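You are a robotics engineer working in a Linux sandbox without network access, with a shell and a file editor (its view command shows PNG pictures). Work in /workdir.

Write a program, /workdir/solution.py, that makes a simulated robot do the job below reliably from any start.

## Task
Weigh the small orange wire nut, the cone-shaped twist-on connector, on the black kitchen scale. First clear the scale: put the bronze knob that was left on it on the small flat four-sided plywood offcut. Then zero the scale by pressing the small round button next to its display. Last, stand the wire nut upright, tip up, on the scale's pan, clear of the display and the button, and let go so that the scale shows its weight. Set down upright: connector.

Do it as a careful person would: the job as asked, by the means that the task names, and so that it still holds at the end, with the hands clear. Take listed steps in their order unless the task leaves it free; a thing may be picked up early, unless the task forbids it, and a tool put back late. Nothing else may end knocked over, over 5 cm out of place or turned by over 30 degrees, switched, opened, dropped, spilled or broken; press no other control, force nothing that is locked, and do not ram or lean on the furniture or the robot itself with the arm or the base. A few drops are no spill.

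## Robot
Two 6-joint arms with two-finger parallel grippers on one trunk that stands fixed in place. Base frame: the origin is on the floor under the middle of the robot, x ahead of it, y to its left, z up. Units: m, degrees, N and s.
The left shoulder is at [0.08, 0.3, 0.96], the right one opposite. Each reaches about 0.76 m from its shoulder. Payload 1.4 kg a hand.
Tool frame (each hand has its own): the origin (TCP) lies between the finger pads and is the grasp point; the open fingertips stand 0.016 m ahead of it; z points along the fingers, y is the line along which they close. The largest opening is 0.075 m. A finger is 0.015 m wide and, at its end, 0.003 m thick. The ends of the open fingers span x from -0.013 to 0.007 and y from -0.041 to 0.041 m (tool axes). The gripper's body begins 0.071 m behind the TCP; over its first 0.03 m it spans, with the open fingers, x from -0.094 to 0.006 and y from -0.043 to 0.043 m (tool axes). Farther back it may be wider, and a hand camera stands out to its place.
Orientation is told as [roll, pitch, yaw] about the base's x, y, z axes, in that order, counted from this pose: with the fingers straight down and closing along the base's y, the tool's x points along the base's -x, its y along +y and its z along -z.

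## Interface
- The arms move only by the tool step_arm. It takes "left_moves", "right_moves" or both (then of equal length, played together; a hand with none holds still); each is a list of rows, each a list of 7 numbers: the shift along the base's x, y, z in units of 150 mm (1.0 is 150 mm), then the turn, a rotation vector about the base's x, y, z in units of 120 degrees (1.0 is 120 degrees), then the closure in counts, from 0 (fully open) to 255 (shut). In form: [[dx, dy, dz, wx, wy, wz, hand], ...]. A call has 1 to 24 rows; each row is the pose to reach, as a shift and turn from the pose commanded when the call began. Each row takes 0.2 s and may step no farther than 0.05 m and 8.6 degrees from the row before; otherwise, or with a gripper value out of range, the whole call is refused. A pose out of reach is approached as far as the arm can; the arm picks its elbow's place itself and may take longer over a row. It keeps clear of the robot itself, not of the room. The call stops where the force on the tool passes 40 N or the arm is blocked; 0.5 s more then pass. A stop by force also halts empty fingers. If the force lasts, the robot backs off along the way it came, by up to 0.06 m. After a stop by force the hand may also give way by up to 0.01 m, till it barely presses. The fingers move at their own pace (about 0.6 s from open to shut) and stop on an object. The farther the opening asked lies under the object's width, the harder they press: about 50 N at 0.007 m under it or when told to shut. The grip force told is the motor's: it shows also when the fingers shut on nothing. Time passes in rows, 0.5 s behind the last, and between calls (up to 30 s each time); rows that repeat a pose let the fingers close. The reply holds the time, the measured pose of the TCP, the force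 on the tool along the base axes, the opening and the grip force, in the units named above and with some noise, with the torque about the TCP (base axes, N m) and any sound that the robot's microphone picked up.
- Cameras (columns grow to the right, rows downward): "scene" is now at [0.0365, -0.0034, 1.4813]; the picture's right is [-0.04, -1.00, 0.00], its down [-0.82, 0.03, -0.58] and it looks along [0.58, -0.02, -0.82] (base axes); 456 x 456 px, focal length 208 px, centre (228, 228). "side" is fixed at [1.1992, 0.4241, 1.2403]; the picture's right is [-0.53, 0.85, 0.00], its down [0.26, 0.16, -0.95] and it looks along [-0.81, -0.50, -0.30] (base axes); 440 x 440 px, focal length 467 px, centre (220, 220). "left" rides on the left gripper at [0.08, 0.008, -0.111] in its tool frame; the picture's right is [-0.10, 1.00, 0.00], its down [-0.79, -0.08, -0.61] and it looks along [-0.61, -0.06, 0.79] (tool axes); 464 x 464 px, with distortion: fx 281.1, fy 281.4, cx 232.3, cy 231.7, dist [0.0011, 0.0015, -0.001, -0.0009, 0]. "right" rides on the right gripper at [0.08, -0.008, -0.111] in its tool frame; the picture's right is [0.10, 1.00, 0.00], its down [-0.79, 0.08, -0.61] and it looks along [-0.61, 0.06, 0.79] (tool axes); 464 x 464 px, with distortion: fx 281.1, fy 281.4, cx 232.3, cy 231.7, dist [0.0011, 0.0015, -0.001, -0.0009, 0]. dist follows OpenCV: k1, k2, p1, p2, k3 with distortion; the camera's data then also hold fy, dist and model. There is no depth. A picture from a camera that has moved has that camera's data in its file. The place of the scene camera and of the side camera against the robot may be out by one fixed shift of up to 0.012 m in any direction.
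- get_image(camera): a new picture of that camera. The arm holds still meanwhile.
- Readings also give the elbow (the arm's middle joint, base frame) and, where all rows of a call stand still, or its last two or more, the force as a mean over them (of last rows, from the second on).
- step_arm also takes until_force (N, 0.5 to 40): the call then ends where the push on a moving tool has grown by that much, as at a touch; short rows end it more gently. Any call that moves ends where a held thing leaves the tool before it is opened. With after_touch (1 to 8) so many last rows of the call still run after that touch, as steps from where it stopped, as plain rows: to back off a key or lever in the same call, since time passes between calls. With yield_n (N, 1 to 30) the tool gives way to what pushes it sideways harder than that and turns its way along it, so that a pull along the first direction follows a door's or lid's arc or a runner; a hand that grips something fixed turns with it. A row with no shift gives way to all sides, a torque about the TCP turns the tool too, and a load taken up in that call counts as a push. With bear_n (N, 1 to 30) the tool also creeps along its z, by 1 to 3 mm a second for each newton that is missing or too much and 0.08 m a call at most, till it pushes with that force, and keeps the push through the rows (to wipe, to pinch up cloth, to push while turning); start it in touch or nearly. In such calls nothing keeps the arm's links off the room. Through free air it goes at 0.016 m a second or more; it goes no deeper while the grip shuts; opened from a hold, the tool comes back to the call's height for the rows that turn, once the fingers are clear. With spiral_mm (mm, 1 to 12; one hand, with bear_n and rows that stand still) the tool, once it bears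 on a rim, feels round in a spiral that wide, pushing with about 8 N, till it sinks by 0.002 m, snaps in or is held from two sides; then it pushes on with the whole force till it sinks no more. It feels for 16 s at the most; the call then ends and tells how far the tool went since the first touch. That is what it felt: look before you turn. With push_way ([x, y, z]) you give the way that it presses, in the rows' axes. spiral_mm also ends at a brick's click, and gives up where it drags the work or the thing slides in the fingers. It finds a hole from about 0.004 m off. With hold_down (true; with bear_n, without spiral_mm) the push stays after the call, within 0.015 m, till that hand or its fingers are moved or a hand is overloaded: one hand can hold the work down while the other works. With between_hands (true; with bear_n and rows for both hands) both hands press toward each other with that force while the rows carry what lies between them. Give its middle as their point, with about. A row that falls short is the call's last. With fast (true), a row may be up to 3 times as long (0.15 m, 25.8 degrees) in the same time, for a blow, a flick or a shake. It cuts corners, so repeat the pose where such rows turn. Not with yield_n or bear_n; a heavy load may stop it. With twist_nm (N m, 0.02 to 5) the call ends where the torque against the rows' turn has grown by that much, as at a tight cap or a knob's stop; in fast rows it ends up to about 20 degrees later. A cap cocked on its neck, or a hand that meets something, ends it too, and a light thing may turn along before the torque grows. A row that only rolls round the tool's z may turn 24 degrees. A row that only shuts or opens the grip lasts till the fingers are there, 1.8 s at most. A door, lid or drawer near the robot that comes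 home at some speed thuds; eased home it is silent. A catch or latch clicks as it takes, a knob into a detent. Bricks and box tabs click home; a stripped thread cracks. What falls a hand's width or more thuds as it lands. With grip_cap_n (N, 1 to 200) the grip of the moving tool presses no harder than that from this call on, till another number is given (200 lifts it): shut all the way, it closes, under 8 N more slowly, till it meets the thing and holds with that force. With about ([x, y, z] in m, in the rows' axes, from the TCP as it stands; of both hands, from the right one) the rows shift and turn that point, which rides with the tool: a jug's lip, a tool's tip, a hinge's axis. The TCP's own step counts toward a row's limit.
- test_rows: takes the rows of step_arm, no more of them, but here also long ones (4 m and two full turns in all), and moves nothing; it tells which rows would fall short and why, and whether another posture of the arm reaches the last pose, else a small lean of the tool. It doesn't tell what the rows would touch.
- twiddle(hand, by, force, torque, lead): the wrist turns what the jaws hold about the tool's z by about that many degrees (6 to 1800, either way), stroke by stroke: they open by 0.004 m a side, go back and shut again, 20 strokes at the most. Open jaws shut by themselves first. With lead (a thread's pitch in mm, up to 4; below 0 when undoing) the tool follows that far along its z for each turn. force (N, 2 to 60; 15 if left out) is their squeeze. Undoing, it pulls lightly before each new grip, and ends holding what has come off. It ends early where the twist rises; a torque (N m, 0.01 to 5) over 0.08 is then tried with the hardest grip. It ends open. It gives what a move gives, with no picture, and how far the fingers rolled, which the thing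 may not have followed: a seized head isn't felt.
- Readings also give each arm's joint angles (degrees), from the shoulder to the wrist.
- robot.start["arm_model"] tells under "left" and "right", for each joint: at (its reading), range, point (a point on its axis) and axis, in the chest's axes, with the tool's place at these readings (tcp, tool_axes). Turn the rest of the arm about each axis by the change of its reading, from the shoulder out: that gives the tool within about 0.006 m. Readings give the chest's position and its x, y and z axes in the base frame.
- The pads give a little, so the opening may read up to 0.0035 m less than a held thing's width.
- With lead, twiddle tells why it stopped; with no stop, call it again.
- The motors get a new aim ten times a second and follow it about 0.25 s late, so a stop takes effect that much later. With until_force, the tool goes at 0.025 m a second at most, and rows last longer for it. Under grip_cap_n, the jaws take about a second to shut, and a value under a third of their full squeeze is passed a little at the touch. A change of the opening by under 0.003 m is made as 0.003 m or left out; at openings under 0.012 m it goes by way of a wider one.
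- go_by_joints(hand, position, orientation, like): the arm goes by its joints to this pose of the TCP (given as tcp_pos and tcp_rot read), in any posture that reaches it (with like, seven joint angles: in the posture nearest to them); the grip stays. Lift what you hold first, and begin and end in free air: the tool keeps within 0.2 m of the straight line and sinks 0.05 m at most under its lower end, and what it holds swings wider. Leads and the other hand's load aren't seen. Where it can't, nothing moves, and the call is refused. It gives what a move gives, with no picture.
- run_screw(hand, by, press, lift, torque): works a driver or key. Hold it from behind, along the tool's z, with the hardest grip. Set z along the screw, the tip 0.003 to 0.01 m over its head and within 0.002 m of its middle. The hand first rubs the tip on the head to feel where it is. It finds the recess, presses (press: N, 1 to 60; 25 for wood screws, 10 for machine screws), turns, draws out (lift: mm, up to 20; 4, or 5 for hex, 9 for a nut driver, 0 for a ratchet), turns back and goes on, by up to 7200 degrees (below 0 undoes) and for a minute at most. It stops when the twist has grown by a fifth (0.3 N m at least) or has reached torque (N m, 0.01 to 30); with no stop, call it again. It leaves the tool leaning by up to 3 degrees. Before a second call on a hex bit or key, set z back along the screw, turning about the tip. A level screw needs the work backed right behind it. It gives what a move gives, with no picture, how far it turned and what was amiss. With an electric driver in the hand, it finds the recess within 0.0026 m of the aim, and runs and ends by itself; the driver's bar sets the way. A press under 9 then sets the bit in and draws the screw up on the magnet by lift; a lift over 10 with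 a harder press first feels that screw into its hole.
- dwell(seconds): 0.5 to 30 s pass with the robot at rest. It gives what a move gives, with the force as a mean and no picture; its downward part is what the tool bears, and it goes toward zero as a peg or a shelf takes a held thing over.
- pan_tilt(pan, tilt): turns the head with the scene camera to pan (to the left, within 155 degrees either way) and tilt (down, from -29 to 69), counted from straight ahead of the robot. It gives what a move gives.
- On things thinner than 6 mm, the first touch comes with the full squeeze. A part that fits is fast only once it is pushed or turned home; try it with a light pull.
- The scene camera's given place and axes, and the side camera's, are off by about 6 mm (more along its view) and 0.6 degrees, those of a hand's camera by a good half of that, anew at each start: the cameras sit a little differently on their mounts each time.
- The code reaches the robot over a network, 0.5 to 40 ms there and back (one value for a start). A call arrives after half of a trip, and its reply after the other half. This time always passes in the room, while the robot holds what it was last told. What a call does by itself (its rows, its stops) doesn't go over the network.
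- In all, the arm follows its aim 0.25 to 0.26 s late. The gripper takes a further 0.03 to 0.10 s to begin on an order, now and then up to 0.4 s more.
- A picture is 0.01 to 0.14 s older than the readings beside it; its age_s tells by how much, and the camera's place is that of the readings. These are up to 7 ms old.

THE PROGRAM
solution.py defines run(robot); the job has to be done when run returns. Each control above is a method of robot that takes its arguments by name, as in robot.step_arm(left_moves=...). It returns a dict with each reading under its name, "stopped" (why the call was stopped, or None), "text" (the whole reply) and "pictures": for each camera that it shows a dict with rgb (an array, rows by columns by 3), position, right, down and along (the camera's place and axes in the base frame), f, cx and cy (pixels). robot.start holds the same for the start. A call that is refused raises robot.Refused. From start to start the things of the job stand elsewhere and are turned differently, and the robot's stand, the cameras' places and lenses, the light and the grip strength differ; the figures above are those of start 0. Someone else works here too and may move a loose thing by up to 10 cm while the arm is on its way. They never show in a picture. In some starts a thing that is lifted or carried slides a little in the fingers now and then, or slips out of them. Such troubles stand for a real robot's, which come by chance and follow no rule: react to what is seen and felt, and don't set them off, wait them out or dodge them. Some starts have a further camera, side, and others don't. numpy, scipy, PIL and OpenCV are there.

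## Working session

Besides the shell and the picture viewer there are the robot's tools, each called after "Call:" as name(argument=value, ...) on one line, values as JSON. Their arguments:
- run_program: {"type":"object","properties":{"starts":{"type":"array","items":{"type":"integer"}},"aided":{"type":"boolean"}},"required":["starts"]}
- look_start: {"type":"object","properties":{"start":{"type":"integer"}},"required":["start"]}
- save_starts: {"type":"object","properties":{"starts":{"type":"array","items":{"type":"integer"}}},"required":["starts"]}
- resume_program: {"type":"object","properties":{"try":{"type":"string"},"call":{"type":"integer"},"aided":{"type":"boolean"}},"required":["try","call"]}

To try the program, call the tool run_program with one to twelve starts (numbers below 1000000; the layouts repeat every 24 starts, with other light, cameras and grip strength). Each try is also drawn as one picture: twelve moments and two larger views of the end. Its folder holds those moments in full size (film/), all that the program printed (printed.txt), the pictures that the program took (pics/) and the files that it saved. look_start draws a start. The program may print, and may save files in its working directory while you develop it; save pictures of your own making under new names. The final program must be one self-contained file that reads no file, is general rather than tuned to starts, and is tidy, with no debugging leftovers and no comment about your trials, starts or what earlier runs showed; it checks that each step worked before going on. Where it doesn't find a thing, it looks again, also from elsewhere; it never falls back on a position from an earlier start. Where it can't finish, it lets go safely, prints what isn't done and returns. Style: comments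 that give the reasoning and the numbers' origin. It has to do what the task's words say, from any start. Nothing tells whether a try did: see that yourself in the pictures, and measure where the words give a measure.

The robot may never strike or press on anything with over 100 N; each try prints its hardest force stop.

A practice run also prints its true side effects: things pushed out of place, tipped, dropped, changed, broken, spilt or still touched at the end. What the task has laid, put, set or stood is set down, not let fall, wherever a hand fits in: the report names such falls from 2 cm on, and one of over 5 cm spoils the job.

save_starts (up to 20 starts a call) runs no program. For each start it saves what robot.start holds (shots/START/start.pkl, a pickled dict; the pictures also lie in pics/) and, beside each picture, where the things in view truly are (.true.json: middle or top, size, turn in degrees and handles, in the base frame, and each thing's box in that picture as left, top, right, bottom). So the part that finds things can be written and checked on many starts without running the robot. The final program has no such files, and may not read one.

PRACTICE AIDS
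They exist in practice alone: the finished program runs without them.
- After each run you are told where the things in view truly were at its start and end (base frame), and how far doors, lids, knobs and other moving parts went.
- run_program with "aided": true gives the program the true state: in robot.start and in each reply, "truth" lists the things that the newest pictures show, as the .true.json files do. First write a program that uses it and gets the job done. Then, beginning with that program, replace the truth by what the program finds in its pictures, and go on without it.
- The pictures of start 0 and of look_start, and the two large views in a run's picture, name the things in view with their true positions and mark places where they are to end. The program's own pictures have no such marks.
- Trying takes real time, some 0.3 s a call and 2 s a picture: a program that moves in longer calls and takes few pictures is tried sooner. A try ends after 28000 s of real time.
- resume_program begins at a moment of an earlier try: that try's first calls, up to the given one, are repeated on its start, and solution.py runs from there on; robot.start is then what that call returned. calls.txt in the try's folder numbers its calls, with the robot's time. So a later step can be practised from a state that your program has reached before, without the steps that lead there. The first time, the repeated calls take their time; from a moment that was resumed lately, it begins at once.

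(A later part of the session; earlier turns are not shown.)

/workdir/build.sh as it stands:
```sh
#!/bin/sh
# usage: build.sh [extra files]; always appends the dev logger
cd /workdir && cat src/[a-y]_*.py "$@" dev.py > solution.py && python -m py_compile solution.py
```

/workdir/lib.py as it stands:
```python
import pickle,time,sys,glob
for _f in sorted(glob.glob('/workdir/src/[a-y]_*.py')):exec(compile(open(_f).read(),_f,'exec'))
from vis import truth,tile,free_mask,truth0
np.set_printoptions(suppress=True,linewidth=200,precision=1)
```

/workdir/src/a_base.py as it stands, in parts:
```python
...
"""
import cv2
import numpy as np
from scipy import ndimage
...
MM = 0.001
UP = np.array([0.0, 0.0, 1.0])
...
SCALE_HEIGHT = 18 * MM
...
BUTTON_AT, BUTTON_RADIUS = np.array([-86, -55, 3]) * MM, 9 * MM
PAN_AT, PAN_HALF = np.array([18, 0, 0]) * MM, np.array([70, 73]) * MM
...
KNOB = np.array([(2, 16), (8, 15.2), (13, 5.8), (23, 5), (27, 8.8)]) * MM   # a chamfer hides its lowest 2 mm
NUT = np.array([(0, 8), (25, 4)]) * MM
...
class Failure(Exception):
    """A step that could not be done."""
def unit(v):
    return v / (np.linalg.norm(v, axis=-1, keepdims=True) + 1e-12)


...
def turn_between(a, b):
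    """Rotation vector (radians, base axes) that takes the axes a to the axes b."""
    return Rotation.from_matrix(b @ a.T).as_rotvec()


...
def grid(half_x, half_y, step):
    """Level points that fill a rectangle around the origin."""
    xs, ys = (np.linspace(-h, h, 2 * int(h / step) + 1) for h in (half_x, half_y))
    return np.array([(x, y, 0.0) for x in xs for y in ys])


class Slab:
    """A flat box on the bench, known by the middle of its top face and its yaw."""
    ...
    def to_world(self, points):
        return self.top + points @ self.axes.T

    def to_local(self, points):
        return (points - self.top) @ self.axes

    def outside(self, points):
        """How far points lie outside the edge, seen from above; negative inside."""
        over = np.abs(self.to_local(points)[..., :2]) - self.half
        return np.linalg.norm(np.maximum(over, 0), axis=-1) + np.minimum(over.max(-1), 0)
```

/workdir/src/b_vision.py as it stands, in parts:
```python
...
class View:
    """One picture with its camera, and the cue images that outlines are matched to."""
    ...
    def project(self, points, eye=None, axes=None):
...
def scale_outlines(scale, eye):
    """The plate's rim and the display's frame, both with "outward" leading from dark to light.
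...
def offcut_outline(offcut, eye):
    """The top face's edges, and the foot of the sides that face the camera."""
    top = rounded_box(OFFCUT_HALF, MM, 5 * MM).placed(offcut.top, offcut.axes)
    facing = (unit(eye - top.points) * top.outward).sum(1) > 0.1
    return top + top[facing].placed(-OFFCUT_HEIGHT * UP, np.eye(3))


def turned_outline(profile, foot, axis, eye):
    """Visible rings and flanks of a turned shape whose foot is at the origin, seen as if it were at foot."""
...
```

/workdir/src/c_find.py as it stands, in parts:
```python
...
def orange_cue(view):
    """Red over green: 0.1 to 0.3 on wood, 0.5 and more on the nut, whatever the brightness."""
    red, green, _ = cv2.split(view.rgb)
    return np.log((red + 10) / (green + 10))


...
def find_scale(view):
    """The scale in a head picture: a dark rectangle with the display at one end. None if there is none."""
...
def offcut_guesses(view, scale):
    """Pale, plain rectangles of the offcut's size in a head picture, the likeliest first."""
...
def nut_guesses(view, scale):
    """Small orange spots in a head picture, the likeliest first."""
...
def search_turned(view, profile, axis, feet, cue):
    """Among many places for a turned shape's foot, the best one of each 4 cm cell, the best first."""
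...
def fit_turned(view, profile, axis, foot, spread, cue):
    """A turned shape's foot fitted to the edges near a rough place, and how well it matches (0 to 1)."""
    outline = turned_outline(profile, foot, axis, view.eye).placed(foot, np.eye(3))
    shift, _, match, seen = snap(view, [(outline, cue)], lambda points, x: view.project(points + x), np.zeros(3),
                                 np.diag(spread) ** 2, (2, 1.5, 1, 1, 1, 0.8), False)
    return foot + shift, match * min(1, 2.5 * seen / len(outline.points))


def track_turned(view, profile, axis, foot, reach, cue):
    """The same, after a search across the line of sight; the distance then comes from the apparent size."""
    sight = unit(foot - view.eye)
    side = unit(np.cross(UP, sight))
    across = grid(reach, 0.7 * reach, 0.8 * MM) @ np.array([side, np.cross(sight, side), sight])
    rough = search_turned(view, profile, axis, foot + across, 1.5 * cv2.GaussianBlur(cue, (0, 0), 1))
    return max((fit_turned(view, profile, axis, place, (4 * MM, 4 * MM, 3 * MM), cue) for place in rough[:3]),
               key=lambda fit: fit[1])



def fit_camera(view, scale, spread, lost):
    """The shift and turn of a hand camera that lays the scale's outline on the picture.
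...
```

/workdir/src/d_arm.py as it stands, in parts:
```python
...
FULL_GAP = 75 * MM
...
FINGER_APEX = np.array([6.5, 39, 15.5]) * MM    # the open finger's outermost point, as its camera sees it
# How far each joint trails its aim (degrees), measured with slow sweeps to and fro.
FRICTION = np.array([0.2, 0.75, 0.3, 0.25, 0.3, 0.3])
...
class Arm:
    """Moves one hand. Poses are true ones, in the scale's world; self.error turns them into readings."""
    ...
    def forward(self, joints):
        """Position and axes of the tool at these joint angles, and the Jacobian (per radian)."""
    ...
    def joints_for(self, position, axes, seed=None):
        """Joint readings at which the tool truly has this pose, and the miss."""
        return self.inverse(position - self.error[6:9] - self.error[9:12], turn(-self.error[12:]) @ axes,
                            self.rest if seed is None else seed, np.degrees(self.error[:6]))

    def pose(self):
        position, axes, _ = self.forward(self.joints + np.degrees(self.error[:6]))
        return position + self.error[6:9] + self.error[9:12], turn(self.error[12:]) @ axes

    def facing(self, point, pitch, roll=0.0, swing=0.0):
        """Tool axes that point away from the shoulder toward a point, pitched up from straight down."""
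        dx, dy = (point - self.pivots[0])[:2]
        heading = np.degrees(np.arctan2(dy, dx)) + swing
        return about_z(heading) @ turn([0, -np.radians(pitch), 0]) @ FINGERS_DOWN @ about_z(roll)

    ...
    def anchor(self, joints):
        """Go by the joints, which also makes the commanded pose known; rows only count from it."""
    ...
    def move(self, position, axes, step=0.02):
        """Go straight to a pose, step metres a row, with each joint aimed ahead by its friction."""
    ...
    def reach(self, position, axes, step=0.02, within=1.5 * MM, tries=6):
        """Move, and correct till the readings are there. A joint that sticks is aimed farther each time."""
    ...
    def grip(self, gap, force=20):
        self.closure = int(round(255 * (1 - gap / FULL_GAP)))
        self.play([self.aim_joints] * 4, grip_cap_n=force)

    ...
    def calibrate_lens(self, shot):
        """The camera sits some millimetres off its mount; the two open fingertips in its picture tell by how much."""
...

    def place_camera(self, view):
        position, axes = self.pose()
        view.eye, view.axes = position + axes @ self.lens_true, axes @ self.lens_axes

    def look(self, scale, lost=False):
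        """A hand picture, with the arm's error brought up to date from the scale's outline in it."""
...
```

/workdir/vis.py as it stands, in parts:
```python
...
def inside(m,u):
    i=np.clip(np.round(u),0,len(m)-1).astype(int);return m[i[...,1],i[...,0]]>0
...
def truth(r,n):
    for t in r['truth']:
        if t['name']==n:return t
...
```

View /workdir/start0/pics/000_side.png

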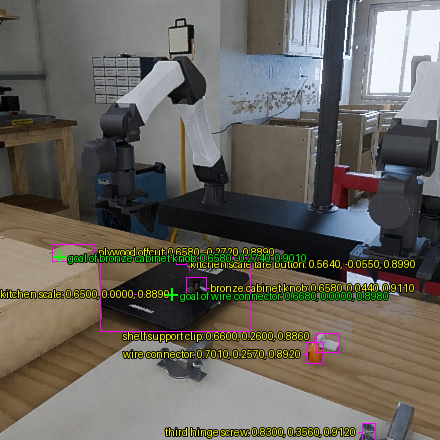

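```bash
cd /workdir; python - <<'E'
import re
s=open('src/c_find.py').read()
s=s.replace("key=lambda fit: fit[1])\n\n\n\ndef fit_camera","key=lambda fit: fit[1])\n\n\ndef fit_camera")
open('src/c_find.py','w').write(s)
s=open('src/a_base.py').read()
s=s.rstrip('\n')+'''

    def distance(self, points):
        """How far points lie from the slab itself; negative inside."""
        beside, above = self.outside(points), points[..., 2] - self.top[2]
        return np.hypot(np.maximum(beside, 0), np.maximum(above, 0)) + np.minimum(np.maximum(beside, above), 0)


'''
open('src/a_base.py','w').write(s)
s=open('src/d_arm.py').read()
s=s.replace('''    def place_camera(self, view):''','''    def hull(self, gap):
        """Points in tool axes on what may touch first: the fingers' edges, the camera, the gripper's body."""
        fingers = [corners[a] + share * (corners[b] - corners[a]) for corners in self.fingers(gap)
                   for a, b in ((0, 2), (1, 3), (3, 4), (2, 6)) for share in (0, 0.33, 0.67, 1)]
        return np.r_[fingers, self.lens_true + CAMERA_BOX @ self.lens_axes.T, GRIPPER_BOX]

    def place_camera(self, view):''')
s=s.replace('''# How far each joint''','''CAMERA_BOX = np.array(list(product((-13, 13), (-13, 13), (-22, 0)))) * MM      # in its own axes; felt on the bench
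GRIPPER_BOX = np.array(list(product((-94, 6), (-43, 43), (-101, -71)))) * MM   # from the manual
# How far each joint''')
s=s.rstrip('\n')+'\n\n\n'
open('src/d_arm.py','w').write(s)
s=open('src/a_base.py').read()
s=s.replace('import cv2\n','from itertools import product\n\nimport cv2\n',1)
open('src/a_base.py','w').write(s)
E
cat > t18.py <<'E'
from lib import *
class R: pass
r=R();r.start=pickle.load(open('shots/0/start.pkl','rb'))
L=Arm(r,'left');Rr=Arm(r,'right')
print(L.limits,L.pivots)
def tilted(arm,t,pitch,beta):
    return arm.facing(t,pitch,np.degrees(np.arcsin(np.sin(np.radians(beta))/np.sin(np.radians(pitch)))))
def maxr(arm,pitch,beta,h,z,depth,elbow):
    lo,hi=.4,.82
    for _ in range(11):
        m=(lo+hi)/2;t=np.array([.08+m,.3*arm.sign,z+h]);a=tilted(arm,t,pitch,beta)
        q,miss=arm.joints_for(t-a@np.array([0,0,depth]),a)
        if miss<3e-4 and q[2]>=elbow:lo=m
        else:hi=m
    return lo
for pitch,beta in((0,0),(20,0),(45,0),(50,0),(55,0),(58,0),(61,0),(63,25),(63,-25),(66,30),(66,-30),(68,-40),(73,-55),(78,-70),(78,70)):
    t=np.array([.7,.3,.9]);a=tilted(L,t,pitch,beta) if pitch else L.facing(t,0)
    H=(L.hull(.03)-np.array([0,0,.006]))@a.T
    print(pitch,beta,[round(maxr(L,pitch or 1e-3,beta,.025,.88,.006,e),3) for e in(35,30,25,20,12,5)],'low finger %.1f cam %.1f body %.1f'%(H[:32,2].min()*1e3,H[32:40,2].min()*1e3,H[40:,2].min()*1e3))
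t=time.time();L.joints_for(np.array([.9,.3,.9]),a);print(time.time()-t)
E
python t18.py
```

```text
[[-145.  -85.    5.  -85.    5. -115.]
 [ 170.  115.  172.   85.  175.  115.]] [[0.1 0.3 0.9]
 [0.1 0.3 1. ]
 [0.2 0.3 1.2]
 [0.4 0.3 1.1]
 [0.5 0.3 1.1]
 [0.4 0.3 1. ]]
0 0 [0.421, 0.421, 0.421, 0.421, 0.421, 0.421] low finger -10.0 cam 108.5 body 77.0
20 0 [0.513, 0.516, 0.52, 0.521, 0.523, 0.523] low finger -11.8 cam 70.6 body 70.3
45 0 [0.628, 0.631, 0.634, 0.636, 0.637, 0.637] low finger -12.0 cam 11.8 body 50.2
50 0 [0.649, 0.653, 0.656, 0.657, 0.659, 0.659] low finger -11.8 cam -0.6 body 44.9
55 0 [0.669, 0.673, 0.675, 0.677, 0.679, 0.679] low finger -11.5 cam -14.0 body 39.3
58 0 [0.68, 0.684, 0.687, 0.688, 0.69, 0.69] low finger -11.2 cam -22.6 body 35.7
61 0 [0.691, 0.694, 0.697, 0.699, 0.7, 0.7] low finger -11.0 cam -31.1 body 32.1
63 25 [0.7, 0.704, 0.707, 0.709, 0.71, 0.71] low finger -17.6 cam -26.5 body 12.1
63 -25 [0.7, 0.704, 0.707, 0.709, 0.71, 0.71] low finger -17.6 cam -33.3 body 12.1
66 30 [0.711, 0.714, 0.717, 0.719, 0.72, 0.72] low finger -18.4 cam -30.6 body 5.2
66 -30 [0.711, 0.714, 0.717, 0.719, 0.72, 0.72] low finger -18.4 cam -39.0 body 5.2
68 -40 [0.718, 0.722, 0.725, 0.727, 0.728, 0.728] low finger -20.0 cam -36.5 body -2.8
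73 -55 [0.733, 0.737, 0.74, 0.742, 0.743, 0.743] low finger -21.1 cam -33.0 body -15.7
78 -70 [0.744, 0.748, 0.75, 0.752, 0.753, 0.753] low finger -26.6 cam -23.6 body -26.0
78 70 [0.744, 0.748, 0.75, 0.752, 0.753, 0.753] low finger -26.6 cam -6.1 body -26.0
0.013377666473388672
```

```bash
cd /workdir; cat > src/e_job.py <<'E'
# ---------------------------------------------------------------- the job

class Thing:
    """A loose thing: its shape, the cue that shows it best, and the ways to take it."""

    def __init__(self, name, profile, cue, hold, openings, tilts):
        self.name, self.profile, self.cue = name, profile, cue
        self.hold, self.openings, self.tilts = hold, openings, tilts


THE_KNOB = Thing("knob", KNOB, colour_cue, 24 * MM, (40 * MM,), (0,))
THE_NUT = Thing("wire nut", NUT, lambda view: orange_cue(view) / 0.06, 21 * MM, (34 * MM, 25 * MM), (0, 15, 30, 40))
PAD = np.array([0, 0, 6]) * MM          # where a thing is held, in tool axes: 10 mm behind the fingertips
FINGERTIP = np.array([7, 0, 16]) * MM   # the lowest corner of the shut fingers
HOVER = 38 * MM                         # this far above a grasp, the whole hand passes over knob and nut
MATCH = 0.4
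HANDOVER = np.array([-35, -40, 0]) * MM  # a place on the pan that both arms reach


class Job:
    def __init__(self, robot):
        self.robot = robot
        self.left, self.right = self.arms = Arm(robot, "left"), Arm(robot, "right")
        self.scale = self.offcut = self.head_view = None
        for arm in self.arms:
            arm.calibrate_lens(robot.start["pictures"][arm.side])
            raised = arm.pose()[0] + [-0.01, 0, 0.1]
            arm.anchor(arm.joints_for(raised, arm.facing(raised, 10))[0])
            self.park(arm)

    # -- the room

    def park(self, arm):
        """Out of the head camera's way, clear of everything on the bench."""
        place = np.array([0.42, 0.47 * arm.sign, 1.05])
        arm.move(place, arm.facing(place, 25), 0.035)

    def survey(self):
        for pan, tilt in ((0, 45), (12, 52), (-12, 38)):
            self.robot.pan_tilt(pan=pan, tilt=tilt)
            self.head_view = View(self.robot.get_image(camera="scene")["pictures"]["scene"])
            self.scale = find_scale(self.head_view)
            if self.scale:
                return
        raise Failure("the scale is nowhere to be seen")

    def slabs(self):
        return [slab for slab in (self.scale, self.offcut) if slab]

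    def on_ground(self, points):
        """The points put down on what lies under them."""
        height = self.scale.top[2] - SCALE_HEIGHT
        for slab in self.slabs():
            height = np.where(slab.outside(points) < 0, slab.top[2], height)
        return points + (height - points[..., 2])[..., None] * UP

    def clearance(self, points):
        bench = self.scale.top[2] - SCALE_HEIGHT
        return min(points[:, 2].min() - bench, *(slab.distance(points).min() for slab in self.slabs()))

    def cheapest(self, arm, options, limit):
        """The best of (cost, position, axes, gap, ...), counting tight room and a stretched elbow as costs.

        None if nothing costs less than the limit.
        """
        rated, best = [], None
        for option in options:
            cost, position, axes, gap = option[:4]
            room = self.clearance(position + arm.hull(gap) @ axes.T)
            rated.append((cost + (max(0, 7 * MM - room) / (3 * MM)) ** 2, option))
        for cost, option in sorted(rated, key=lambda item: item[0]):
            if cost >= limit:
                break
            joints, miss = arm.joints_for(*option[1:3])
            cost += (max(0, 36 - joints[2]) / 8) ** 2
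            if miss < 0.5 * MM and cost < limit:
                best, limit = option[1:], cost
        return best

    # -- looking

    def overlook(self, arm, point, swing=0):
        """A hand picture from where all within 13 cm of the point shows below the fingertips."""
        options = []
        for pitch in range(40, 62, 3):
            axes = arm.facing(point, pitch, 0, swing)
            for back in (0.125, 0.15, 0.18):
                options.append((pitch / 10 + back * 10, point - back * unit(axes[:, 2] * [1, 1, 0]) + 0.125 * UP,
                                axes, FULL_GAP))
        plan = self.cheapest(arm, options, 20)
        if not plan:
            raise Failure("the arm can't get near enough for a look")
        arm.move(*plan[:2], 0.03)
        return arm.look(self.scale, lost=True)

    def take_bearings(self, arm):
        if self.overlook(arm, self.scale.top).match < 0.55:
            raise Failure("the scale is not where it was seen")

    def find_offcut(self):
        for rough in offcut_guesses(self.head_view, self.scale):
            view = self.overlook(self.right, rough.top)
            self.offcut, match = fit_offcut(view, rough, 8 * MM, (6, 4, 3, 2, 1.5, 1, 1, 1))
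            if match > MATCH:
                return
        raise Failure("the offcut is nowhere to be seen")

    def spot(self, view, thing, around, radius):
        """The best match for the thing within a radius of a point in this picture."""
        feet = around + grid(radius, radius, 2 * MM)
        feet = self.on_ground(feet[np.linalg.norm(feet - around, axis=1) <= radius])
        cue = thing.cue(view)
        rough = search_turned(view, thing.profile, UP, feet, 1.5 * cv2.GaussianBlur(cue, (0, 0), 1))
        return max((fit_turned(view, thing.profile, UP, foot, (5 * MM, 5 * MM, 3 * MM), cue) for foot in rough[:6]),
                   key=lambda fit: fit[1])

    def find(self, arm, thing, around):
        for swing in (0, 20, -20):
            foot, match = self.spot(self.overlook(arm, around, swing), thing, around, 0.135)
            if match > MATCH:
                return foot
        raise Failure(f"the {thing.name} is nowhere to be seen")

    def track(self, arm, thing, foot):
        view = arm.look(self.scale)
        foot, match = track_turned(view, thing.profile, UP, foot, 12 * MM, thing.cue(view))
        return foot if match > MATCH - 0.05 else None

    # -- handling

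    def plan_grasp(self, arm, thing, foot, limit):
        foot, options = self.on_ground(foot), []
        for pitch, tilt, swing in product(range(38, 72, 3), thing.tilts, (0, 20, -20)):
            if tilt < pitch - 20:
                roll = arm.sign * np.degrees(np.arcsin(np.sin(np.radians(tilt)) / np.sin(np.radians(pitch))))
                axes = arm.facing(foot, pitch, roll, swing)
                for higher, gap in product((0, 3, 6), thing.openings):
                    cost = abs(pitch - 47) / 20 + tilt / 8 + abs(swing) / 20 + higher / 4 + (gap < thing.openings[0])
                    options.append((cost, foot + (thing.hold + higher * MM) * UP - axes @ PAD, axes, gap))
        plan = self.cheapest(arm, options, limit)
        return plan and (plan[0] - foot, *plan[1:])

    def close_in(self, arm, thing, foot, offset, axes, heights):
        """Come down to foot + offset by stages, following the thing. None if it's no longer there."""
        for height in heights:
            arm.reach(foot + offset + height * UP, axes, 0.02 if height >= HOVER else 0.008,
                      within=2 * MM + height / 8, tries=3)
            foot = self.track(arm, thing, foot)
            if foot is None:
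                self.withdraw(arm)
                break
            if height == heights[-1] and np.linalg.norm(foot + offset + height * UP - arm.pose()[0]) < 3 * MM:
                break
        return foot

    def withdraw(self, arm):
        position, axes = arm.pose()
        arm.move(position + 0.045 * UP, axes, 0.012)

    def pick(self, arm, thing, foot, plan):
        """Returns the thing's foot and axis in tool axes, or None if it wasn't caught."""
        offset, axes, gap = plan
        arm.grip(gap)
        foot = self.close_in(arm, thing, foot, offset, axes, (HOVER, 12 * MM, 0, 0, 0))
        if foot is None:
            return None
        arm.grip(0)
        if arm.gap < 4 * MM:
            arm.grip(gap)
            self.withdraw(arm)
            return None
        position, axes = arm.pose()
        return axes.T @ (foot - position) * [1, 0, 1], unit(axes[2] * [1, 0, 1])

    def plan_place(self, arm, held, spots, limit):
        foot, axis = held
        options = []
        for (cost, spot), pitch in product(spots, range(35, 64, 2)):
            axes = arm.facing(spot, pitch)
            lean = np.degrees(np.arccos(min(1, axes[2] @ axis)))
            options.append((cost + (lean / 5) ** 2, spot - axes @ foot, axes, 30 * MM, spot))
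        return self.cheapest(arm, options, limit)

    def carry(self, arm, thing, held, axes, spot):
        foot = held[0]
        position, now = arm.pose()
        level = self.scale.top[2] + 14 * MM
        start = position + now @ foot
        for place, turned in ((start, now), (spot, axes)):
            arm.reach(np.r_[place[:2], level] - turned @ foot, turned, 0.012, within=4 * MM, tries=3)
            if arm.gap < 4 * MM:
                return False
            view = arm.look(self.scale)
            position, now = arm.pose()
            seen, match = track_turned(view, thing.profile, now @ held[1], position + now @ foot, 8 * MM, thing.cue(view))
            if match > MATCH - 0.05:
                foot = now.T @ (seen - position) * [1, 0, 1]
            if self.offcut and thing is THE_KNOB:
                fit_offcut(view, self.offcut, 5 * MM, (6, 4, 3, 2, 1.5, 1, 1, 1))
        arm.reach(spot - axes @ foot + 4 * MM * UP, axes, 0.005, within=2.5 * MM, tries=3)
        arm.reach(spot - axes @ foot - 3 * MM * UP, axes, 0.003, tries=2)
        arm.look(self.scale)
        return arm.gap > 4 * MM

    def release(self, arm):
        arm.grip(34 * MM)
        self.withdraw(arm)

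    def drag_knob(self, foot):
        """Pull a knob that is too far to be gripped nearer, with the flat of a finger on its top."""
        for arm in sorted(self.arms, key=lambda arm: np.linalg.norm(foot - arm.pivots[0])):
            options = []
            for pitch, depth in product((70, 74, 78), (8 * MM, 12 * MM)):
                axes = arm.facing(foot, pitch, 74 * arm.sign)
                options.append(((depth - 8 * MM) / (4 * MM) + (78 - pitch) / 16,
                                foot + 33 * MM * UP - depth * axes[:, 2], axes, 0))
            plan = self.cheapest(arm, options, 15)
            if plan:
                break
        else:
            raise Failure("the knob is out of reach")
        offset, axes = plan[0] - foot, plan[1]
        if arm is self.left:
            self.park(self.right)
            self.take_bearings(arm)
        arm.grip(0)
        foot = self.close_in(arm, THE_KNOB, foot, offset, axes, (HOVER, 8 * MM, 8 * MM, 8 * MM))
        if foot is not None:
            pressed, way = foot + offset - 9 * MM * UP, self.scale.to_world(HANDOVER) - foot
            way = unit(way * [1, 1, 0]) * min(np.linalg.norm(way), 0.09)
            arm.reach(pressed, axes, 0.004, tries=2)
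            arm.look(self.scale)
            arm.move(pressed + way, axes, 0.005)
            arm.look(self.scale)
            self.withdraw(arm)
        if arm is self.left:
            self.overlook(arm, self.scale.top)
            self.park(arm)

    # -- the three steps

    def clear_scale(self):
        self.take_bearings(self.right)
        self.find_offcut()
        around = self.scale.top
        for _ in range(8):
            foot = self.find(self.right, THE_KNOB, around)
            if self.offcut.outside(foot) < -KNOB[0, 1]:
                return
            around = self.scale.top if self.scale.outside(foot) < 0 else foot
            plan = self.plan_grasp(self.right, THE_KNOB, foot, 3)
            if not plan:
                self.drag_knob(foot)
                continue
            held = self.pick(self.right, THE_KNOB, foot, plan)
            if held:
                place = self.plan_place(self.right, held, [(0, self.offcut.top)], 30)
                if not place:
                    raise Failure("the offcut is out of reach")
                self.carry(self.right, THE_KNOB, held, place[1], place[3])
                around = self.on_ground(self.right.pose()[0])
                self.release(self.right)
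        raise Failure("the knob could not be brought over")

    def tare(self):
        arm, button = self.right, self.scale.to_world(BUTTON_AT)
        options = [(abs(pitch - 32) / 10, button - axes @ FINGERTIP + 8 * MM * UP, axes, 0)
                   for pitch in range(26, 56, 3) for axes in [arm.facing(button, pitch)]]
        plan = self.cheapest(arm, options, 10)
        if not plan:
            raise Failure("the button is out of reach")
        axes = plan[1]
        touch = button - axes @ FINGERTIP
        self.take_bearings(arm)
        arm.grip(0)
        for height in (0.04, 0.014, 0.014):
            arm.reach(touch + height * UP, axes, 0.02, within=2 * MM, tries=3)
            arm.look(self.scale)
        for depth in (3, 7, 12):
            arm.move(touch - depth * MM * UP, axes, 0.004)
            if "click" in arm.reply["text"]:
                break
        else:
            raise Failure("the button did not click")
        self.withdraw(arm)
        self.park(arm)

    def weigh(self):
        arm = self.left
        self.survey()
        self.take_bearings(arm)
        guesses = nut_guesses(self.head_view, self.scale)
        if not guesses:
            raise Failure("the wire nut is nowhere to be seen")
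        around, pan = guesses[0], Slab(self.scale.to_world(PAN_AT), self.scale.yaw, PAN_HALF)
        spots = [((np.linalg.norm(at) / (30 * MM)) ** 2, pan.to_world(at)) for at in grid(45 * MM, 45 * MM, 15 * MM)]
        for _ in range(8):
            around = foot = self.find(arm, THE_NUT, around)
            if pan.outside(foot) < -15 * MM:
                return
            plan = self.plan_grasp(arm, THE_NUT, foot, 15)
            if not plan:
                raise Failure("the wire nut is out of reach")
            held = self.pick(arm, THE_NUT, foot, plan)
            if held:
                place = self.plan_place(arm, held, spots, 30)
                if not place:
                    raise Failure("the pan is out of reach")
                self.carry(arm, THE_NUT, held, place[1], place[3])
                around = self.on_ground(arm.pose()[0])
                self.release(arm)
        raise Failure("the wire nut could not be stood on the pan")


def run(robot):
    job = Job(robot)
    try:
        job.survey()
        job.clear_scale()
        job.tare()
        job.weigh()
    except Failure as why:
        print("Not done:", why)
    for arm in job.arms:
        job.park(arm)
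E
cat > dev.py <<'E'


# ======================= development only =======================
import pickle as _pk, time as _tm
np.set_printoptions(suppress=True,linewidth=220,precision=1)
_LOG=[];_J=[];_F=open('dev.txt','w');_S=[None]
def log(*a): print(*a,file=_F,flush=True)
_NM={'bronze cabinet knob':'knob','wire connector':'nut','plywood offcut':'offcut','kitchen scale':'scale'}
class _Spy:
    def __init__(s,r): s._r=r;s.start=r.start;s.Refused=r.Refused;s.n=0;s.truth={};s.fresh=set();_S[0]=s
    def __getattr__(s,name):
        f=getattr(s._r,name)
        def g(**k):
            r=f(**k);s.n+=1
            if r.get('truth'):s.fresh=set()
            for t in r.get('truth') or []:
                n=_NM.get(t['name'])
                if n:
                    s.fresh.add(n);o=s.truth.get(n);s.truth[n]=t
                    if o is None or np.linalg.norm(np.subtract(o['centre'],t['centre']))>.0025 or abs(o['tilt']-t['tilt'])>3:log('  TRUTH',s.n,n,np.array(t['centre'])*1e3,'tilt',t['tilt'],'yaw',t['yaw'])
            snd=[l for l in r['text'].split('\n') if any(w in l.lower() for w in('sound','heard','short','reach','microph','left the','slip'))]
            if r.get('stopped') or snd: log('  !! call',s.n,name,r.get('stopped'),snd)
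            if name=='get_image':_LOG.append(dict(n=s.n,cam=k['camera'],shot=r['pictures'][k['camera']],truth=r.get('truth'),marks=[],fits=[]))
            return r
        return g
_look=Arm.look
def _look2(s,scale,lost=False):
    v=_look(s,scale,lost);p,a=s.pose();pr,ar,_=s.forward(s.joints);_S.append(scale)
    _LOG[-1].update(eye=v.eye,axes=v.axes,free=np.packbits(v.free),tool=(p,a),gap=s.gap,scale=(scale.top,scale.yaw))
    _LOG[-1]['marks'].append(v.project(np.concatenate([o.points for o in scale_outlines(scale,v.eye)])))
    log('look',s.robot.n,s.side[0],'tcp',p*1e3,'corr',(p-pr)*1e3,np.degrees(turn_between(ar,a)),'m %.2f n %d'%(v.match,v.seen),'gap %.1f'%(s.gap*1e3))
    return v
Arm.look=_look2
_play=Arm.play
def _play2(s,path,**k):
    q0,a0=s.joints,s.aim_joints;r=_play(s,path,**k);_J.append(dict(n=s.robot.n,side=s.side,q0=q0,a0=a0,path=np.array(path),q=s.joints,F=s.reply[s.side+'_contact_force'],gap=s.gap,t=s.reply['t']));return r
Arm.play=_play2
_E=[];_move=Arm.move
def _move2(s,p,a,*x,**k):
    r=_move(s,p,a,*x,**k);_E.append(np.round((s.pose()[0]-p)*1e3).astype(int));return r
Arm.move=_move2
_reach=Arm.reach
def _reach2(s,p,a,*x,**k):
    _E.clear();r=_reach(s,p,a,*x,**k)
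    log('reach',s.robot.n,s.side[0],p*1e3,'err',*_E,'elbow %.0f'%s.joints[2],'Fz',s.reply[s.side+'_contact_force'][2],'gap %.1f'%(s.gap*1e3));return r
Arm.reach=_reach2
def _err(name,point,up=0):
    s=_S[0]
    if name not in s.truth or 'scale' not in s.truth:return ''
    sc=_S[-1];t=s.truth[name]
    return 'ERR %s%s'%(sc.to_local(point+up)*1e3-(np.array(t['centre'])-s.truth['scale']['centre']-[0,0,.009])*1e3,'' if name in s.fresh else ' (old)')
def _note(kind,view,profile,axis,foot,m):
    name='knob' if profile is KNOB else 'nut'
    _LOG[-1]['marks'].append(view.project(foot+turned_outline(profile,foot,axis,view.eye).points));_LOG[-1]['fits'].append((kind,name,foot,axis,m))
    log('  ',kind,name,foot*1e3,'m %.2f'%m,_err(name,foot,axis*profile[-1,0]/2))
_track=track_turned
def track_turned(view,profile,axis,foot,*a):
    r=_track(view,profile,axis,foot,*a);_note('track',view,profile,axis,*r[:2]);return r
_fo=fit_offcut
def fit_offcut(view,*a):
    o,m=_fo(view,*a)
    if _LOG[-1]['cam']!='scene':
        _LOG[-1]['marks'].append(view.project(offcut_outline(o,view.eye).points));log('   offcut',o.top*1e3,'yaw %.1f m %.2f'%(o.yaw,m),_err('offcut',o.top,-.009*UP))
    return o,m
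def _wrap(name,after=None,before=None):
    f=getattr(Job,name)
    def g(s,*a,**k):
        if before:log('==',name,before(s,*a,**k))
        r=f(s,*a,**k)
        if after:after(s,r,*a,**k)
        return r
    setattr(Job,name,g)
def _ang(a):return 'pitch %.0f beta %.0f'%(np.degrees(np.arccos(-a[2,2])),np.degrees(np.arcsin(a[2,1])))
for _n in('clear_scale','tare','weigh','drag_knob','release','park','pick','carry'):_wrap(_n,before=lambda *a,**k:'')
_wrap('survey',lambda s,r:log('== survey',s.scale.top*1e3,'%.1f'%s.scale.yaw))
_wrap('spot',lambda s,r,v,th,*a:_note('spot',v,th.profile,UP,*r))
_wrap('plan_grasp',lambda s,r,arm,*a:log('== plan',arm.side,r and (r[0]*1e3,_ang(r[1]),r[2])))
_wrap('plan_place',lambda s,r,arm,*a:log('== place',arm.side,r and (_ang(r[1]),r[3]*1e3)))
_run=run
def run(robot):
    t=_tm.time()
    try: _run(_Spy(robot))
    finally: _pk.dump(_LOG,open('log.pkl','wb'));_pk.dump(_J,open('joints.pkl','wb'));log('cpu',_tm.process_time(),'wall',_tm.time()-t)
E
./build.sh
```

```text
(no output)
```

Call:
run_program(starts=[1,4,0], aided=true)

```text
start 1: the program ran to its end; ended at 125 s after 92 calls; force stops 0; side effects: none; picture: runs/009_start1/film.png
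truly, at the start (base frame, m): bronze cabinet knob middle [0.603, -0.051, 0.911], turned -145.0 degrees; plywood offcut middle [0.502, -0.206, 0.889], turned 90.0 degrees; kitchen scale tare button middle [0.564, -0.055, 0.899], slid to -0.0 (shut 0.0, open 0.002); wire connector middle [0.616, 0.125, 0.892], turned 179.0 degrees; kitchen scale pan top [0.668, 0.0, 0.898], turned -90.0 degrees; shelf support clip middle [0.66, 0.26, 0.886], turned 90.0 degrees; kitchen scale middle [0.65, 0.0, 0.889], turned -90.0 degrees; cedar shim middle [0.71, -0.58, 0.883], turned 88.0 degrees; cedar shim middle [0.76, -0.58, 0.883], turned 93.0 degrees
truly, at the end (base frame, m): bronze cabinet knob middle [0.5, -0.209, 0.911], turned -157.0 degrees; plywood offcut middle [0.502, -0.206, 0.889], turned 90.0 degrees; kitchen scale tare button middle [0.564, -0.055, 0.899], slid to -0.0 (shut 0.0, open 0.002); wire connector middle [0.635, -0.001, 0.91], turned 172.0 degrees; kitchen scale pan top [0.668, 0.0, 0.898], turned -90.0 degrees; cedar shim middle [0.71, -0.58, 0.883], turned 88.0 degrees; shelf support clip middle [0.66, 0.26, 0.886], turned 90.0 degrees; cedar shim middle [0.76, -0.58, 0.883], turned 93.0 degrees; vise crank handle middle [0.401, -0.88, 0.959], turned to 0.0 degrees (shut 0.0, open 2880.0); flat marking pencil middle [0.77, 0.632, 0.883], turned 98.0 degrees; vise sliding jaw middle [0.517, -0.88, 0.96], slid to 0.0 (shut 0.0, open 0.048)
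truly, parts that move: kitchen scale tare button slides from 0 (shut) to 2 (open) mm: -0 at the start, -0 to 1 on the way, -0 at the end; vise crank handle turns from 0 (shut) to 2880 (open) degrees: 0 at the start, 0 to 0 on the way, 0 at the end; first hinge screw slides from 0 (shut) to 14 (open) mm: 0 at the start, 0 to 0 on the way, 0 at the end; second hinge screw slides from 0 (shut) to 14 (open) mm: 0 at the start, 0 to 0 on the way, 0 at the end; third hinge screw slides from 0 (shut) to 14 (open) mm: 0 at the start, 0 to 0 on the way, 0 at the end; vise sliding jaw slides from 0 (shut) to 48 (open) mm: 0 at the start, 0 to 0 on the way, 0 at the end
Not done: the wire nut is nowhere to be seen

start 4: the program ran to its end; ended at 147 s after 104 calls; force stops 0; side effects: none; picture: runs/009_start4/film.png
truly, at the start (base frame, m): bronze cabinet knob middle [0.622, -0.005, 0.911], turned -123.0 degrees; plywood offcut middle [0.672, -0.175, 0.889], turned 57.0 degrees; kitchen scale tare button middle [0.564, -0.055, 0.899], slid to -0.0 (shut 0.0, open 0.002); wire connector middle [0.738, 0.182, 0.892], turned 31.0 degrees; kitchen scale pan top [0.668, 0.0, 0.898], turned -90.0 degrees; shelf support clip middle [0.66, 0.26, 0.886], turned 90.0 degrees; kitchen scale middle [0.65, 0.0, 0.889], turned -90.0 degrees; cedar shim middle [0.71, -0.58, 0.883], turned 88.0 degrees; cedar shim middle [0.76, -0.58, 0.883], turned 93.0 degrees
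truly, at the end (base frame, m): bronze cabinet knob middle [0.676, -0.177, 0.911], turned -140.0 degrees; plywood offcut middle [0.672, -0.175, 0.889], turned 57.0 degrees; kitchen scale tare button middle [0.564, -0.055, 0.899], slid to -0.0 (shut 0.0, open 0.002); wire connector middle [0.672, -0.001, 0.91], turned 8.0 degrees; kitchen scale pan top [0.668, 0.0, 0.898], turned -90.0 degrees; cedar shim middle [0.71, -0.58, 0.883], turned 88.0 degrees; shelf support clip middle [0.66, 0.26, 0.886], turned 90.0 degrees; cedar shim middle [0.76, -0.58, 0.883], turned 93.0 degrees; vise crank handle middle [0.401, -0.88, 0.959], turned to 0.0 degrees (shut 0.0, open 2880.0); flat marking pencil middle [0.77, 0.632, 0.883], turned 98.0 degrees; vise sliding jaw middle [0.517, -0.88, 0.96], slid to 0.0 (shut 0.0, open 0.048); marking awl middle [0.824, 0.61, 0.894], turned 94.0 degrees
truly, parts that move: kitchen scale tare button slides from 0 (shut) to 2 (open) mm: -0 at the start, -0 to 2 on the way, -0 at the end; vise crank handle turns from 0 (shut) to 2880 (open) degrees: 0 at the start, 0 to 0 on the way, 0 at the end; vise sliding jaw slides from 0 (shut) to 48 (open) mm: 0 at the start, 0 to 0 on the way, 0 at the end; first hinge screw slides from 0 (shut) to 14 (open) mm: 0 at the start, 0 to 0 on the way, 0 at the end; second hinge screw slides from 0 (shut) to 14 (open) mm: 0 at the start, 0 to 0 on the way, 0 at the end; third hinge screw slides from 0 (shut) to 14 (open) mm: 0 at the start, 0 to 0 on the way, 0 at the end; fourth hinge screw slides from 0 (shut) to 14 (open) mm: 14 at the start, 14 to 14 on the way, 14 at the end; first dowel slides from 0 (shut) to 16 (open) mm: 0 at the start, 0 to 0 on the way, 0 at the end

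start 0: the program ran to its end; ended at 131 s after 98 calls; force stops 0; side effects: none; picture: runs/009_start0/film.png
truly, at the start (base frame, m): bronze cabinet knob middle [0.658, 0.044, 0.911], turned 164.0 degrees; plywood offcut middle [0.658, -0.272, 0.889], turned 1.0 degrees; kitchen scale tare button middle [0.564, -0.055, 0.899], slid to -0.0 (shut 0.0, open 0.002); wire connector middle [0.701, 0.257, 0.892], turned 124.0 degrees; kitchen scale pan top [0.668, 0.0, 0.898], turned -90.0 degrees; shelf support clip middle [0.66, 0.26, 0.886], turned 90.0 degrees; kitchen scale middle [0.65, 0.0, 0.889], turned -90.0 degrees; cedar shim middle [0.71, -0.58, 0.883], turned 88.0 degrees; third hinge screw middle [0.83, 0.356, 0.912], slid to 0.0 (shut 0.0, open 0.014); cedar shim middle [0.76, -0.58, 0.883], turned 93.0 degrees
truly, at the end (base frame, m): bronze cabinet knob middle [0.654, -0.27, 0.911], turned 137.0 degrees; plywood offcut middle [0.658, -0.272, 0.889], turned 1.0 degrees; kitchen scale tare button middle [0.564, -0.055, 0.899], slid to -0.0 (shut 0.0, open 0.002); wire connector middle [0.652, -0.001, 0.91], turned 101.0 degrees; kitchen scale pan top [0.668, 0.0, 0.898], turned -90.0 degrees; cedar shim middle [0.71, -0.58, 0.883], turned 88.0 degrees; shelf support clip middle [0.66, 0.26, 0.886], turned 90.0 degrees; cedar shim middle [0.76, -0.58, 0.883], turned 93.0 degrees; vise crank handle middle [0.401, -0.88, 0.959], turned to 0.0 degrees (shut 0.0, open 2880.0); vise sliding jaw middle [0.517, -0.88, 0.96], slid to 0.0 (shut 0.0, open 0.048); flat marking pencil middle [0.77, 0.632, 0.883], turned 98.0 degrees; third hinge screw middle [0.83, 0.356, 0.912], slid to 0.0 (shut 0.0, open 0.014)
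truly, parts that move: kitchen scale tare button slides from 0 (shut) to 2 (open) mm: -0 at the start, -0 to 2 on the way, -0 at the end; third hinge screw slides from 0 (shut) to 14 (open) mm: 0 at the start, 0 to 0 on the way, 0 at the end; vise crank handle turns from 0 (shut) to 2880 (open) degrees: 0 at the start, 0 to 0 on the way, 0 at the end; first hinge screw slides from 0 (shut) to 14 (open) mm: 0 at the start, 0 to 0 on the way, 0 at the end; second hinge screw slides from 0 (shut) to 14 (open) mm: 0 at the start, 0 to 0 on the way, 0 at the end; fourth hinge screw slides from 0 (shut) to 14 (open) mm: 14 at the start, 14 to 14 on the way, 14 at the end; first dowel slides from 0 (shut) to 16 (open) mm: 0 at the start, 0 to 0 on the way, 0 at the end; vise sliding jaw slides from 0 (shut) to 48 (open) mm: 0 at the start, 0 to 0 on the way, 0 at the end
```

```bash
cd /workdir; cut -c1-150 runs/009_start0/dev.txt; tail -12 runs/009_start1/dev.txt | cut -c1-150
```

```text
  TRUTH 1 knob [658.  44. 911.] tilt 0 yaw 164.0
  TRUTH 1 offcut [ 658. -272.  889.] tilt 0 yaw 1.0
  TRUTH 1 nut [701. 257. 892.] tilt 0 yaw 124.0
  TRUTH 1 scale [650.   0. 889.] tilt 0 yaw -90.0
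== park 
== park 
== survey [658.3   9.4 914.5] -0.0
== clear_scale 
look 8 r tcp [ 548.5  -42.3 1060. ] corr [ 4.3  6.  21. ] [ 2.9  1.  -2.5] m 0.74 n 146 gap 75.0
   offcut [685.3 748.2 914.7] yaw -91.2 m 0.22 ERR [  18.7 1010.8    0.2]
   offcut [ 665.8 -264.6  914.5] yaw 0.1 m 0.58 ERR [-0.5 -2.1 -0. ]
   offcut [ 474.  -751.6  914.7] yaw -91.2 m 0.19 ERR [-192.2 -489.     0.2]
   offcut [577.  686.4 914.3] yaw -88.5 m 0.19 ERR [-89.5 948.9  -0.3]
   offcut [ 690.5 -750.2  914.2] yaw -89.2 m 0.18 ERR [  24.3 -487.7   -0.3]
   offcut [ 580.3 -676.   913.9] yaw -9.8 m 0.16 ERR [ -85.9 -413.5   -0.6]
   offcut [612.7 690.1 914.2] yaw -9.3 m 0.23 ERR [-53.8 952.6  -0.3]
   offcut [557.8 655.6 914.7] yaw 75.5 m 0.20 ERR [-108.7  918.1    0.2]
look 10 r tcp [ 540.9 -274.7 1039.4] corr [ 6.1  6.4 20.8] [ 3.3 -0.5 -2.6] m 0.61 n 53 gap 75.0
   offcut [ 666.5 -263.7  914.6] yaw -0.7 m 0.54 ERR [ 0.2 -1.2  0.1]
look 12 r tcp [ 543.7  -48.7 1037.7] corr [ 4.1  5.4 19.9] [ 3.   1.  -2.7] m 0.70 n 159 gap 75.0
   spot knob [667.7  54.7 914.6] m 0.49 ERR [1.4 1.3 0.6]
== plan right (array([-4.4, -2.6, 30.1]), 'pitch 59 beta 0', 0.04)
== pick 
reach 14 r [663.3  52.1 982.7] err [0 0 6] elbow 17 Fz 1.0 gap 39.7
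look 15 r tcp [661.3  50.3 987.7] corr [ 4.1  3.5 19.5] [ 3.4  1.5 -1.5] m 0.46 n 49 gap 39.7
   track knob [665.4  53.8 915. ] m 0.54 ERR [-1.   0.4  0.9]
reach 18 r [660.9  51.2 957.1] err [-1  0 -5] [ 0 -1 -4] [0 1 6] elbow 34 Fz -1.6 gap 39.7
look 19 r tcp [660.4  50.2 960.3] corr [ 6.   2.7 17.1] [ 3.2  1.6 -1.5] m 0.41 n 56 gap 39.7
   track knob [669.9  54.  915. ] m 0.52 ERR [3.5 0.5 1. ]
reach 22 r [665.4  51.4 945.1] err [ 1 -1  5] [ 1  1 -4] [ 1 -2 -5] elbow 35 Fz -2.2 gap 39.7
look 23 r tcp [663.7  49.  939.9] corr [ 6.   3.  17.6] [ 3.3  1.6 -1.5] m 0.39 n 68 gap 39.7
   track knob [669.9  50.4 916.3] m 0.45 ERR [ 3.6 -3.   2.3]
reach 26 r [665.5  47.8 946.4] err [2 1 8] [1 0 6] [-1 -1 -6] elbow 37 Fz -0.6 gap 39.7
look 27 r tcp [662.7  46.5 940.2] corr [ 5.9  3.2 17.9] [ 3.3  1.6 -1.5] m 0.40 n 69 gap 39.7
   track knob [669.   50.8 915.9] m 0.42 ERR [ 2.6 -2.7  1.9]
reach 30 r [664.6  48.2 946. ] err [ 1  1 -2] [ 0  0 -5] [-1  1 -1] elbow 38 Fz 0.5 gap 39.7
look 31 r tcp [660.8  48.5 942.5] corr [ 5.1  3.6 16.3] [ 3.2  1.7 -1.3] m 0.43 n 68 gap 39.7
   track knob [666.8  52.2 915.6] m 0.44 ERR [ 0.4 -1.2  1.5]
== place right ('pitch 59 beta 0', array([ 666.5, -263.7,  914.6]))
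== carry 
  TRUTH 33 knob [657.  43. 920.] tilt 1 yaw 164.0
reach 34 r [662.4  48.7 957. ] err [-1  0 -6] [ 0 -1 -3] elbow 34 Fz -1.0 gap 16.8
look 35 r tcp [659.8  47.7 954.5] corr [ 4.5  4.8 17.4] [ 3.2  1.6 -1.4] m 0.43 n 60 gap 16.8
   track knob [664.7  51.6 925.9] m 0.48 ERR [-0.6 -1.8  0.9]
   offcut [ 666.5 -263.7  914.6] yaw -0.7 m 0.00 ERR [ 0.2 -1.2  0.1]
  TRUTH 36 knob [ 653. -246.  920.] tilt 1 yaw 140.0
  TRUTH 37 knob [ 654. -270.  919.] tilt 1 yaw 137.0
  TRUTH 38 knob [ 655. -270.  925.] tilt 1 yaw 137.0
reach 38 r [ 659.9 -264.1  957.1] err [-2  0 -6] [-1  0 -1] elbow 86 Fz -0.9 gap 16.8
look 39 r tcp [ 657.4 -265.3  956. ] corr [ 5.7  5.2 17.8] [ 3.6 -0.  -1.3] m 0.18 n 6 gap 16.8
   track knob [ 665.9 -264.7  927.6] m 0.49 ERR [ 2.6 -4.1 -0.4]
   offcut [ 666.8 -264.4  913.5] yaw -1.7 m 0.61 ERR [ 0.6 -1.8 -1. ]
  TRUTH 40 knob [ 652. -270.  917.] tilt 2 yaw 137.0
reach 40 r [ 657.9 -264.3  947. ] err [-1  2  0] elbow 88 Fz 0.6 gap 16.8
  TRUTH 41 knob [ 653. -271.  912.] tilt 2 yaw 137.0
reach 42 r [ 657.9 -264.3  940. ] err [ 0 -1  2] [ 0 -1  2] elbow 89 Fz 2.7 gap 16.8
look 43 r tcp [ 656.1 -266.   941.3] corr [ 6.   5.1 17.9] [ 3.7 -0.  -1.3] m 0.42 n 5 gap 16.8
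== release 
look 47 r tcp [ 530.2 -273.4 1040.6] corr [ 5.6  7.  20.2] [ 3.7 -0.3 -2.5] m 0.62 n 56 gap 33.6
   spot knob [ 665.2 -264.   913.3] m 0.55 ERR [ 2.9 -3.5 -0.7]
== tare 
look 49 r tcp [ 545.2  -49.9 1038.6] corr [ 4.1  5.1 20. ] [ 3.1  1.1 -2.7] m 0.70 n 159 gap 33.6
reach 51 r [570.1 -46.7 974.8] err [ 0 -1 -1] elbow 35 Fz 1.2 gap 0.0
look 52 r tcp [568.  -45.7 972.8] corr [ 4.   7.4 18.9] [ 2.9  0.9 -2.9] m 0.66 n 142 gap 0.0
reach 54 r [570.1 -46.7 948.8] err [-1  0 -5] [ 1  0 -1] elbow 47 Fz -0.2 gap 0.0
look 55 r tcp [567.9 -48.4 946.2] corr [ 3.9  6.9 17.8] [ 2.8  1.  -2.9] m 0.63 n 137 gap 0.0
reach 57 r [570.1 -46.7 948.8] err [1 1 3] [1 0 0] elbow 47 Fz 1.4 gap 0.0
look 58 r tcp [568.9 -47.8 949. ] corr [ 4.   7.1 17.9] [ 2.8  1.  -2.9] m 0.63 n 138 gap 0.0
  !! call 59 step_arm None ['heard: click']
== park 
== weigh 
== survey [658.5   9.5 914.5] 0.0
look 65 l tcp [ 551.8   81.4 1049.9] corr [ 5.5 17.7 11.2] [ 1.9  1.7 -0.4] m 0.85 n 161 gap 75.0
look 67 l tcp [ 584.9  275.6 1020.3] corr [ 2.6 14.7 11.3] [ 1.   2.2 -0.3] m 0.72 n 24 gap 75.0
   spot nut [710.2 272.2 896.4] m 0.55 ERR [0.7 5.7 0.4]
== plan left (array([-4.4,  0.2, 25.1]), 'pitch 47 beta 0', 0.034)
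== pick 
reach 69 l [705.8 272.4 959.5] err [-1 -1 -2] elbow 40 Fz -3.6 gap 35.1
look 70 l tcp [705.3 271.8 957.5] corr [ 3.4 15.7 10.2] [ 1.1  2.2 -0.2] m 0.00 n 0 gap 35.1
   track nut [709.5 273.  898.3] m 0.54 ERR [-0.   6.5  2.4]
reach 72 l [705.1 273.2 935.4] err [-1  0 -5] [ 0 -1 -1] elbow 47 Fz -0.6 gap 35.1
look 73 l tcp [704.6 271.7 934.2] corr [ 3.3 15.7 10.1] [ 1.1  2.2 -0.2] m 0.00 n 0 gap 35.1
   track nut [710.2 271.1 899.4] m 0.48 ERR [0.7 4.6 3.4]
reach 75 l [705.8 271.3 924.5] err [ 0  0 -4] [-1  1  0] elbow 48 Fz -0.9 gap 35.1
look 76 l tcp [704.7 271.5 923.6] corr [ 3.3 15.6 10. ] [ 1.1  2.2 -0.2] m 0.00 n 0 gap 35.1
   track nut [710.5 270.6 898.9] m 0.53 ERR [1.  4.  2.9]
== place left ('pitch 49 beta 0', array([661.5,   9.5, 914.5]))
== carry 
  TRUTH 78 nut [701. 257. 924.] tilt 0 yaw 124.0
reach 78 l [704.4 271.1 953.3] err [0 0 1] elbow 41 Fz -1.5 gap 10.9
look 79 l tcp [704.6 270.6 953.6] corr [ 3.3 15.6 10. ] [ 1.1  2.2 -0.2] m 0.00 n 0 gap 10.9
   track nut [711.1 271.5 928.2] m 0.51 ERR [1.5 5.1 0.3]
  TRUTH 80 nut [649.   2. 920.] tilt 3 yaw 101.0
reach 80 l [654.8  12.8 953.6] err [0 0 0] elbow 30 Fz -2.0 gap 10.9
look 81 l tcp [655.1  13.3 948.7] corr [ 7.3 18.3  4.8] [ 2.   1.8 -0.6] m 0.63 n 89 gap 10.9
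   track nut [661.    8.3 923.8] m 0.50 ERR [ 3.  -3.1 -0.2]
  TRUTH 82 nut [649.   2. 911.] tilt 2 yaw 101.0
  TRUTH 83 nut [648.   2. 915.] tilt 2 yaw 101.0
reach 83 l [654.8  12.8 943.3] err [-1  0 -4] [-1  1  0] elbow 34 Fz -2.8 gap 10.9
  TRUTH 84 nut [650.   0. 911.] tilt 2 yaw 101.0
reach 85 l [654.8  12.8 936.3] err [ 0 -1  3] [2 0 2] elbow 37 Fz 1.2 gap 10.9
look 86 l tcp [656.8  10.6 939. ] corr [ 7.  16.   5.2] [ 2.1  1.8 -0.6] m 0.55 n 89 gap 10.9
== release 
look 90 l tcp [ 541.8   66.9 1042.2] corr [ 6.4 15.6  7.7] [ 1.9  1.8 -0.7] m 0.01 n 161 gap 33.8
   spot nut [595.1  40.  914. ] m 0.41 ERR [-65.5  31.5   0.1]
== plan left (array([-3.9,  1.9, 25.1]), 'pitch 47 beta 0', 0.034)
== pick 
reach 92 l [591.1  42.  977.1] err [-1  0  1] elbow 66 Fz 0.1 gap 33.8
look 93 l tcp [590.4  43.2 978.4] corr [ 7.4 17.3  7.3] [ 2.   1.8 -0.6] m 0.72 n 158 gap 33.8
   track nut [601.7  41.8 921.4] m 0.18 ERR [-58.9  33.3   7.5]
look 96 l tcp [ 482.8   96.5 1039.8] corr [ 5.6 18.3  9. ] [ 1.8  1.7 -0.6] m 0.76 n 164 gap 33.8
   spot nut [657.5  11.8 914.7] m 0.44 ERR [-3.1  3.3  0.8]
== park 
== park 
cpu 16.399140604 wall 237.45224857330322
reach 81 l [638.7   8.3 914.5] err [ 4 -1  8] [ 4 -3  8] elbow 38 Fz 2.8 gap 12.0
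look 82 l tcp [642.9   5.6 922.6] corr [ 2.6  4.3 10.4] [-0.7 -2.7 -0.7] m 0.13 n 114 gap 12.0
== release 
look 86 l tcp [ 526.3   65.2 1010.3] corr [0.9 4.1 6.8] [-0.8 -2.6 -0.8] m 0.22 n 152 gap 34.0
   spot nut [702.5 -27.6 898.2] m 0.37 ERR [ 60.3 -31.3   1.3]
look 88 l tcp [ 515.8   18.6 1019.8] corr [-1.4  2.6  5.4] [-0.8 -2.  -0.7] m 0.78 n 164 gap 34.0
   spot nut [643.1   3.4 898.8] m 0.32 ERR [ 0.7 -0.6  1.9]
look 90 l tcp [ 558.9   99.6 1020.8] corr [0.5 5.8 5.8] [-0.4 -2.7 -0.5] m 0.81 n 164 gap 34.0
   spot nut [641.2   3.2 898.4] m 0.37 ERR [-1.1 -0.9  1.6]
== park 
== park 
cpu 18.607492737 wall 235.35032057762146
```

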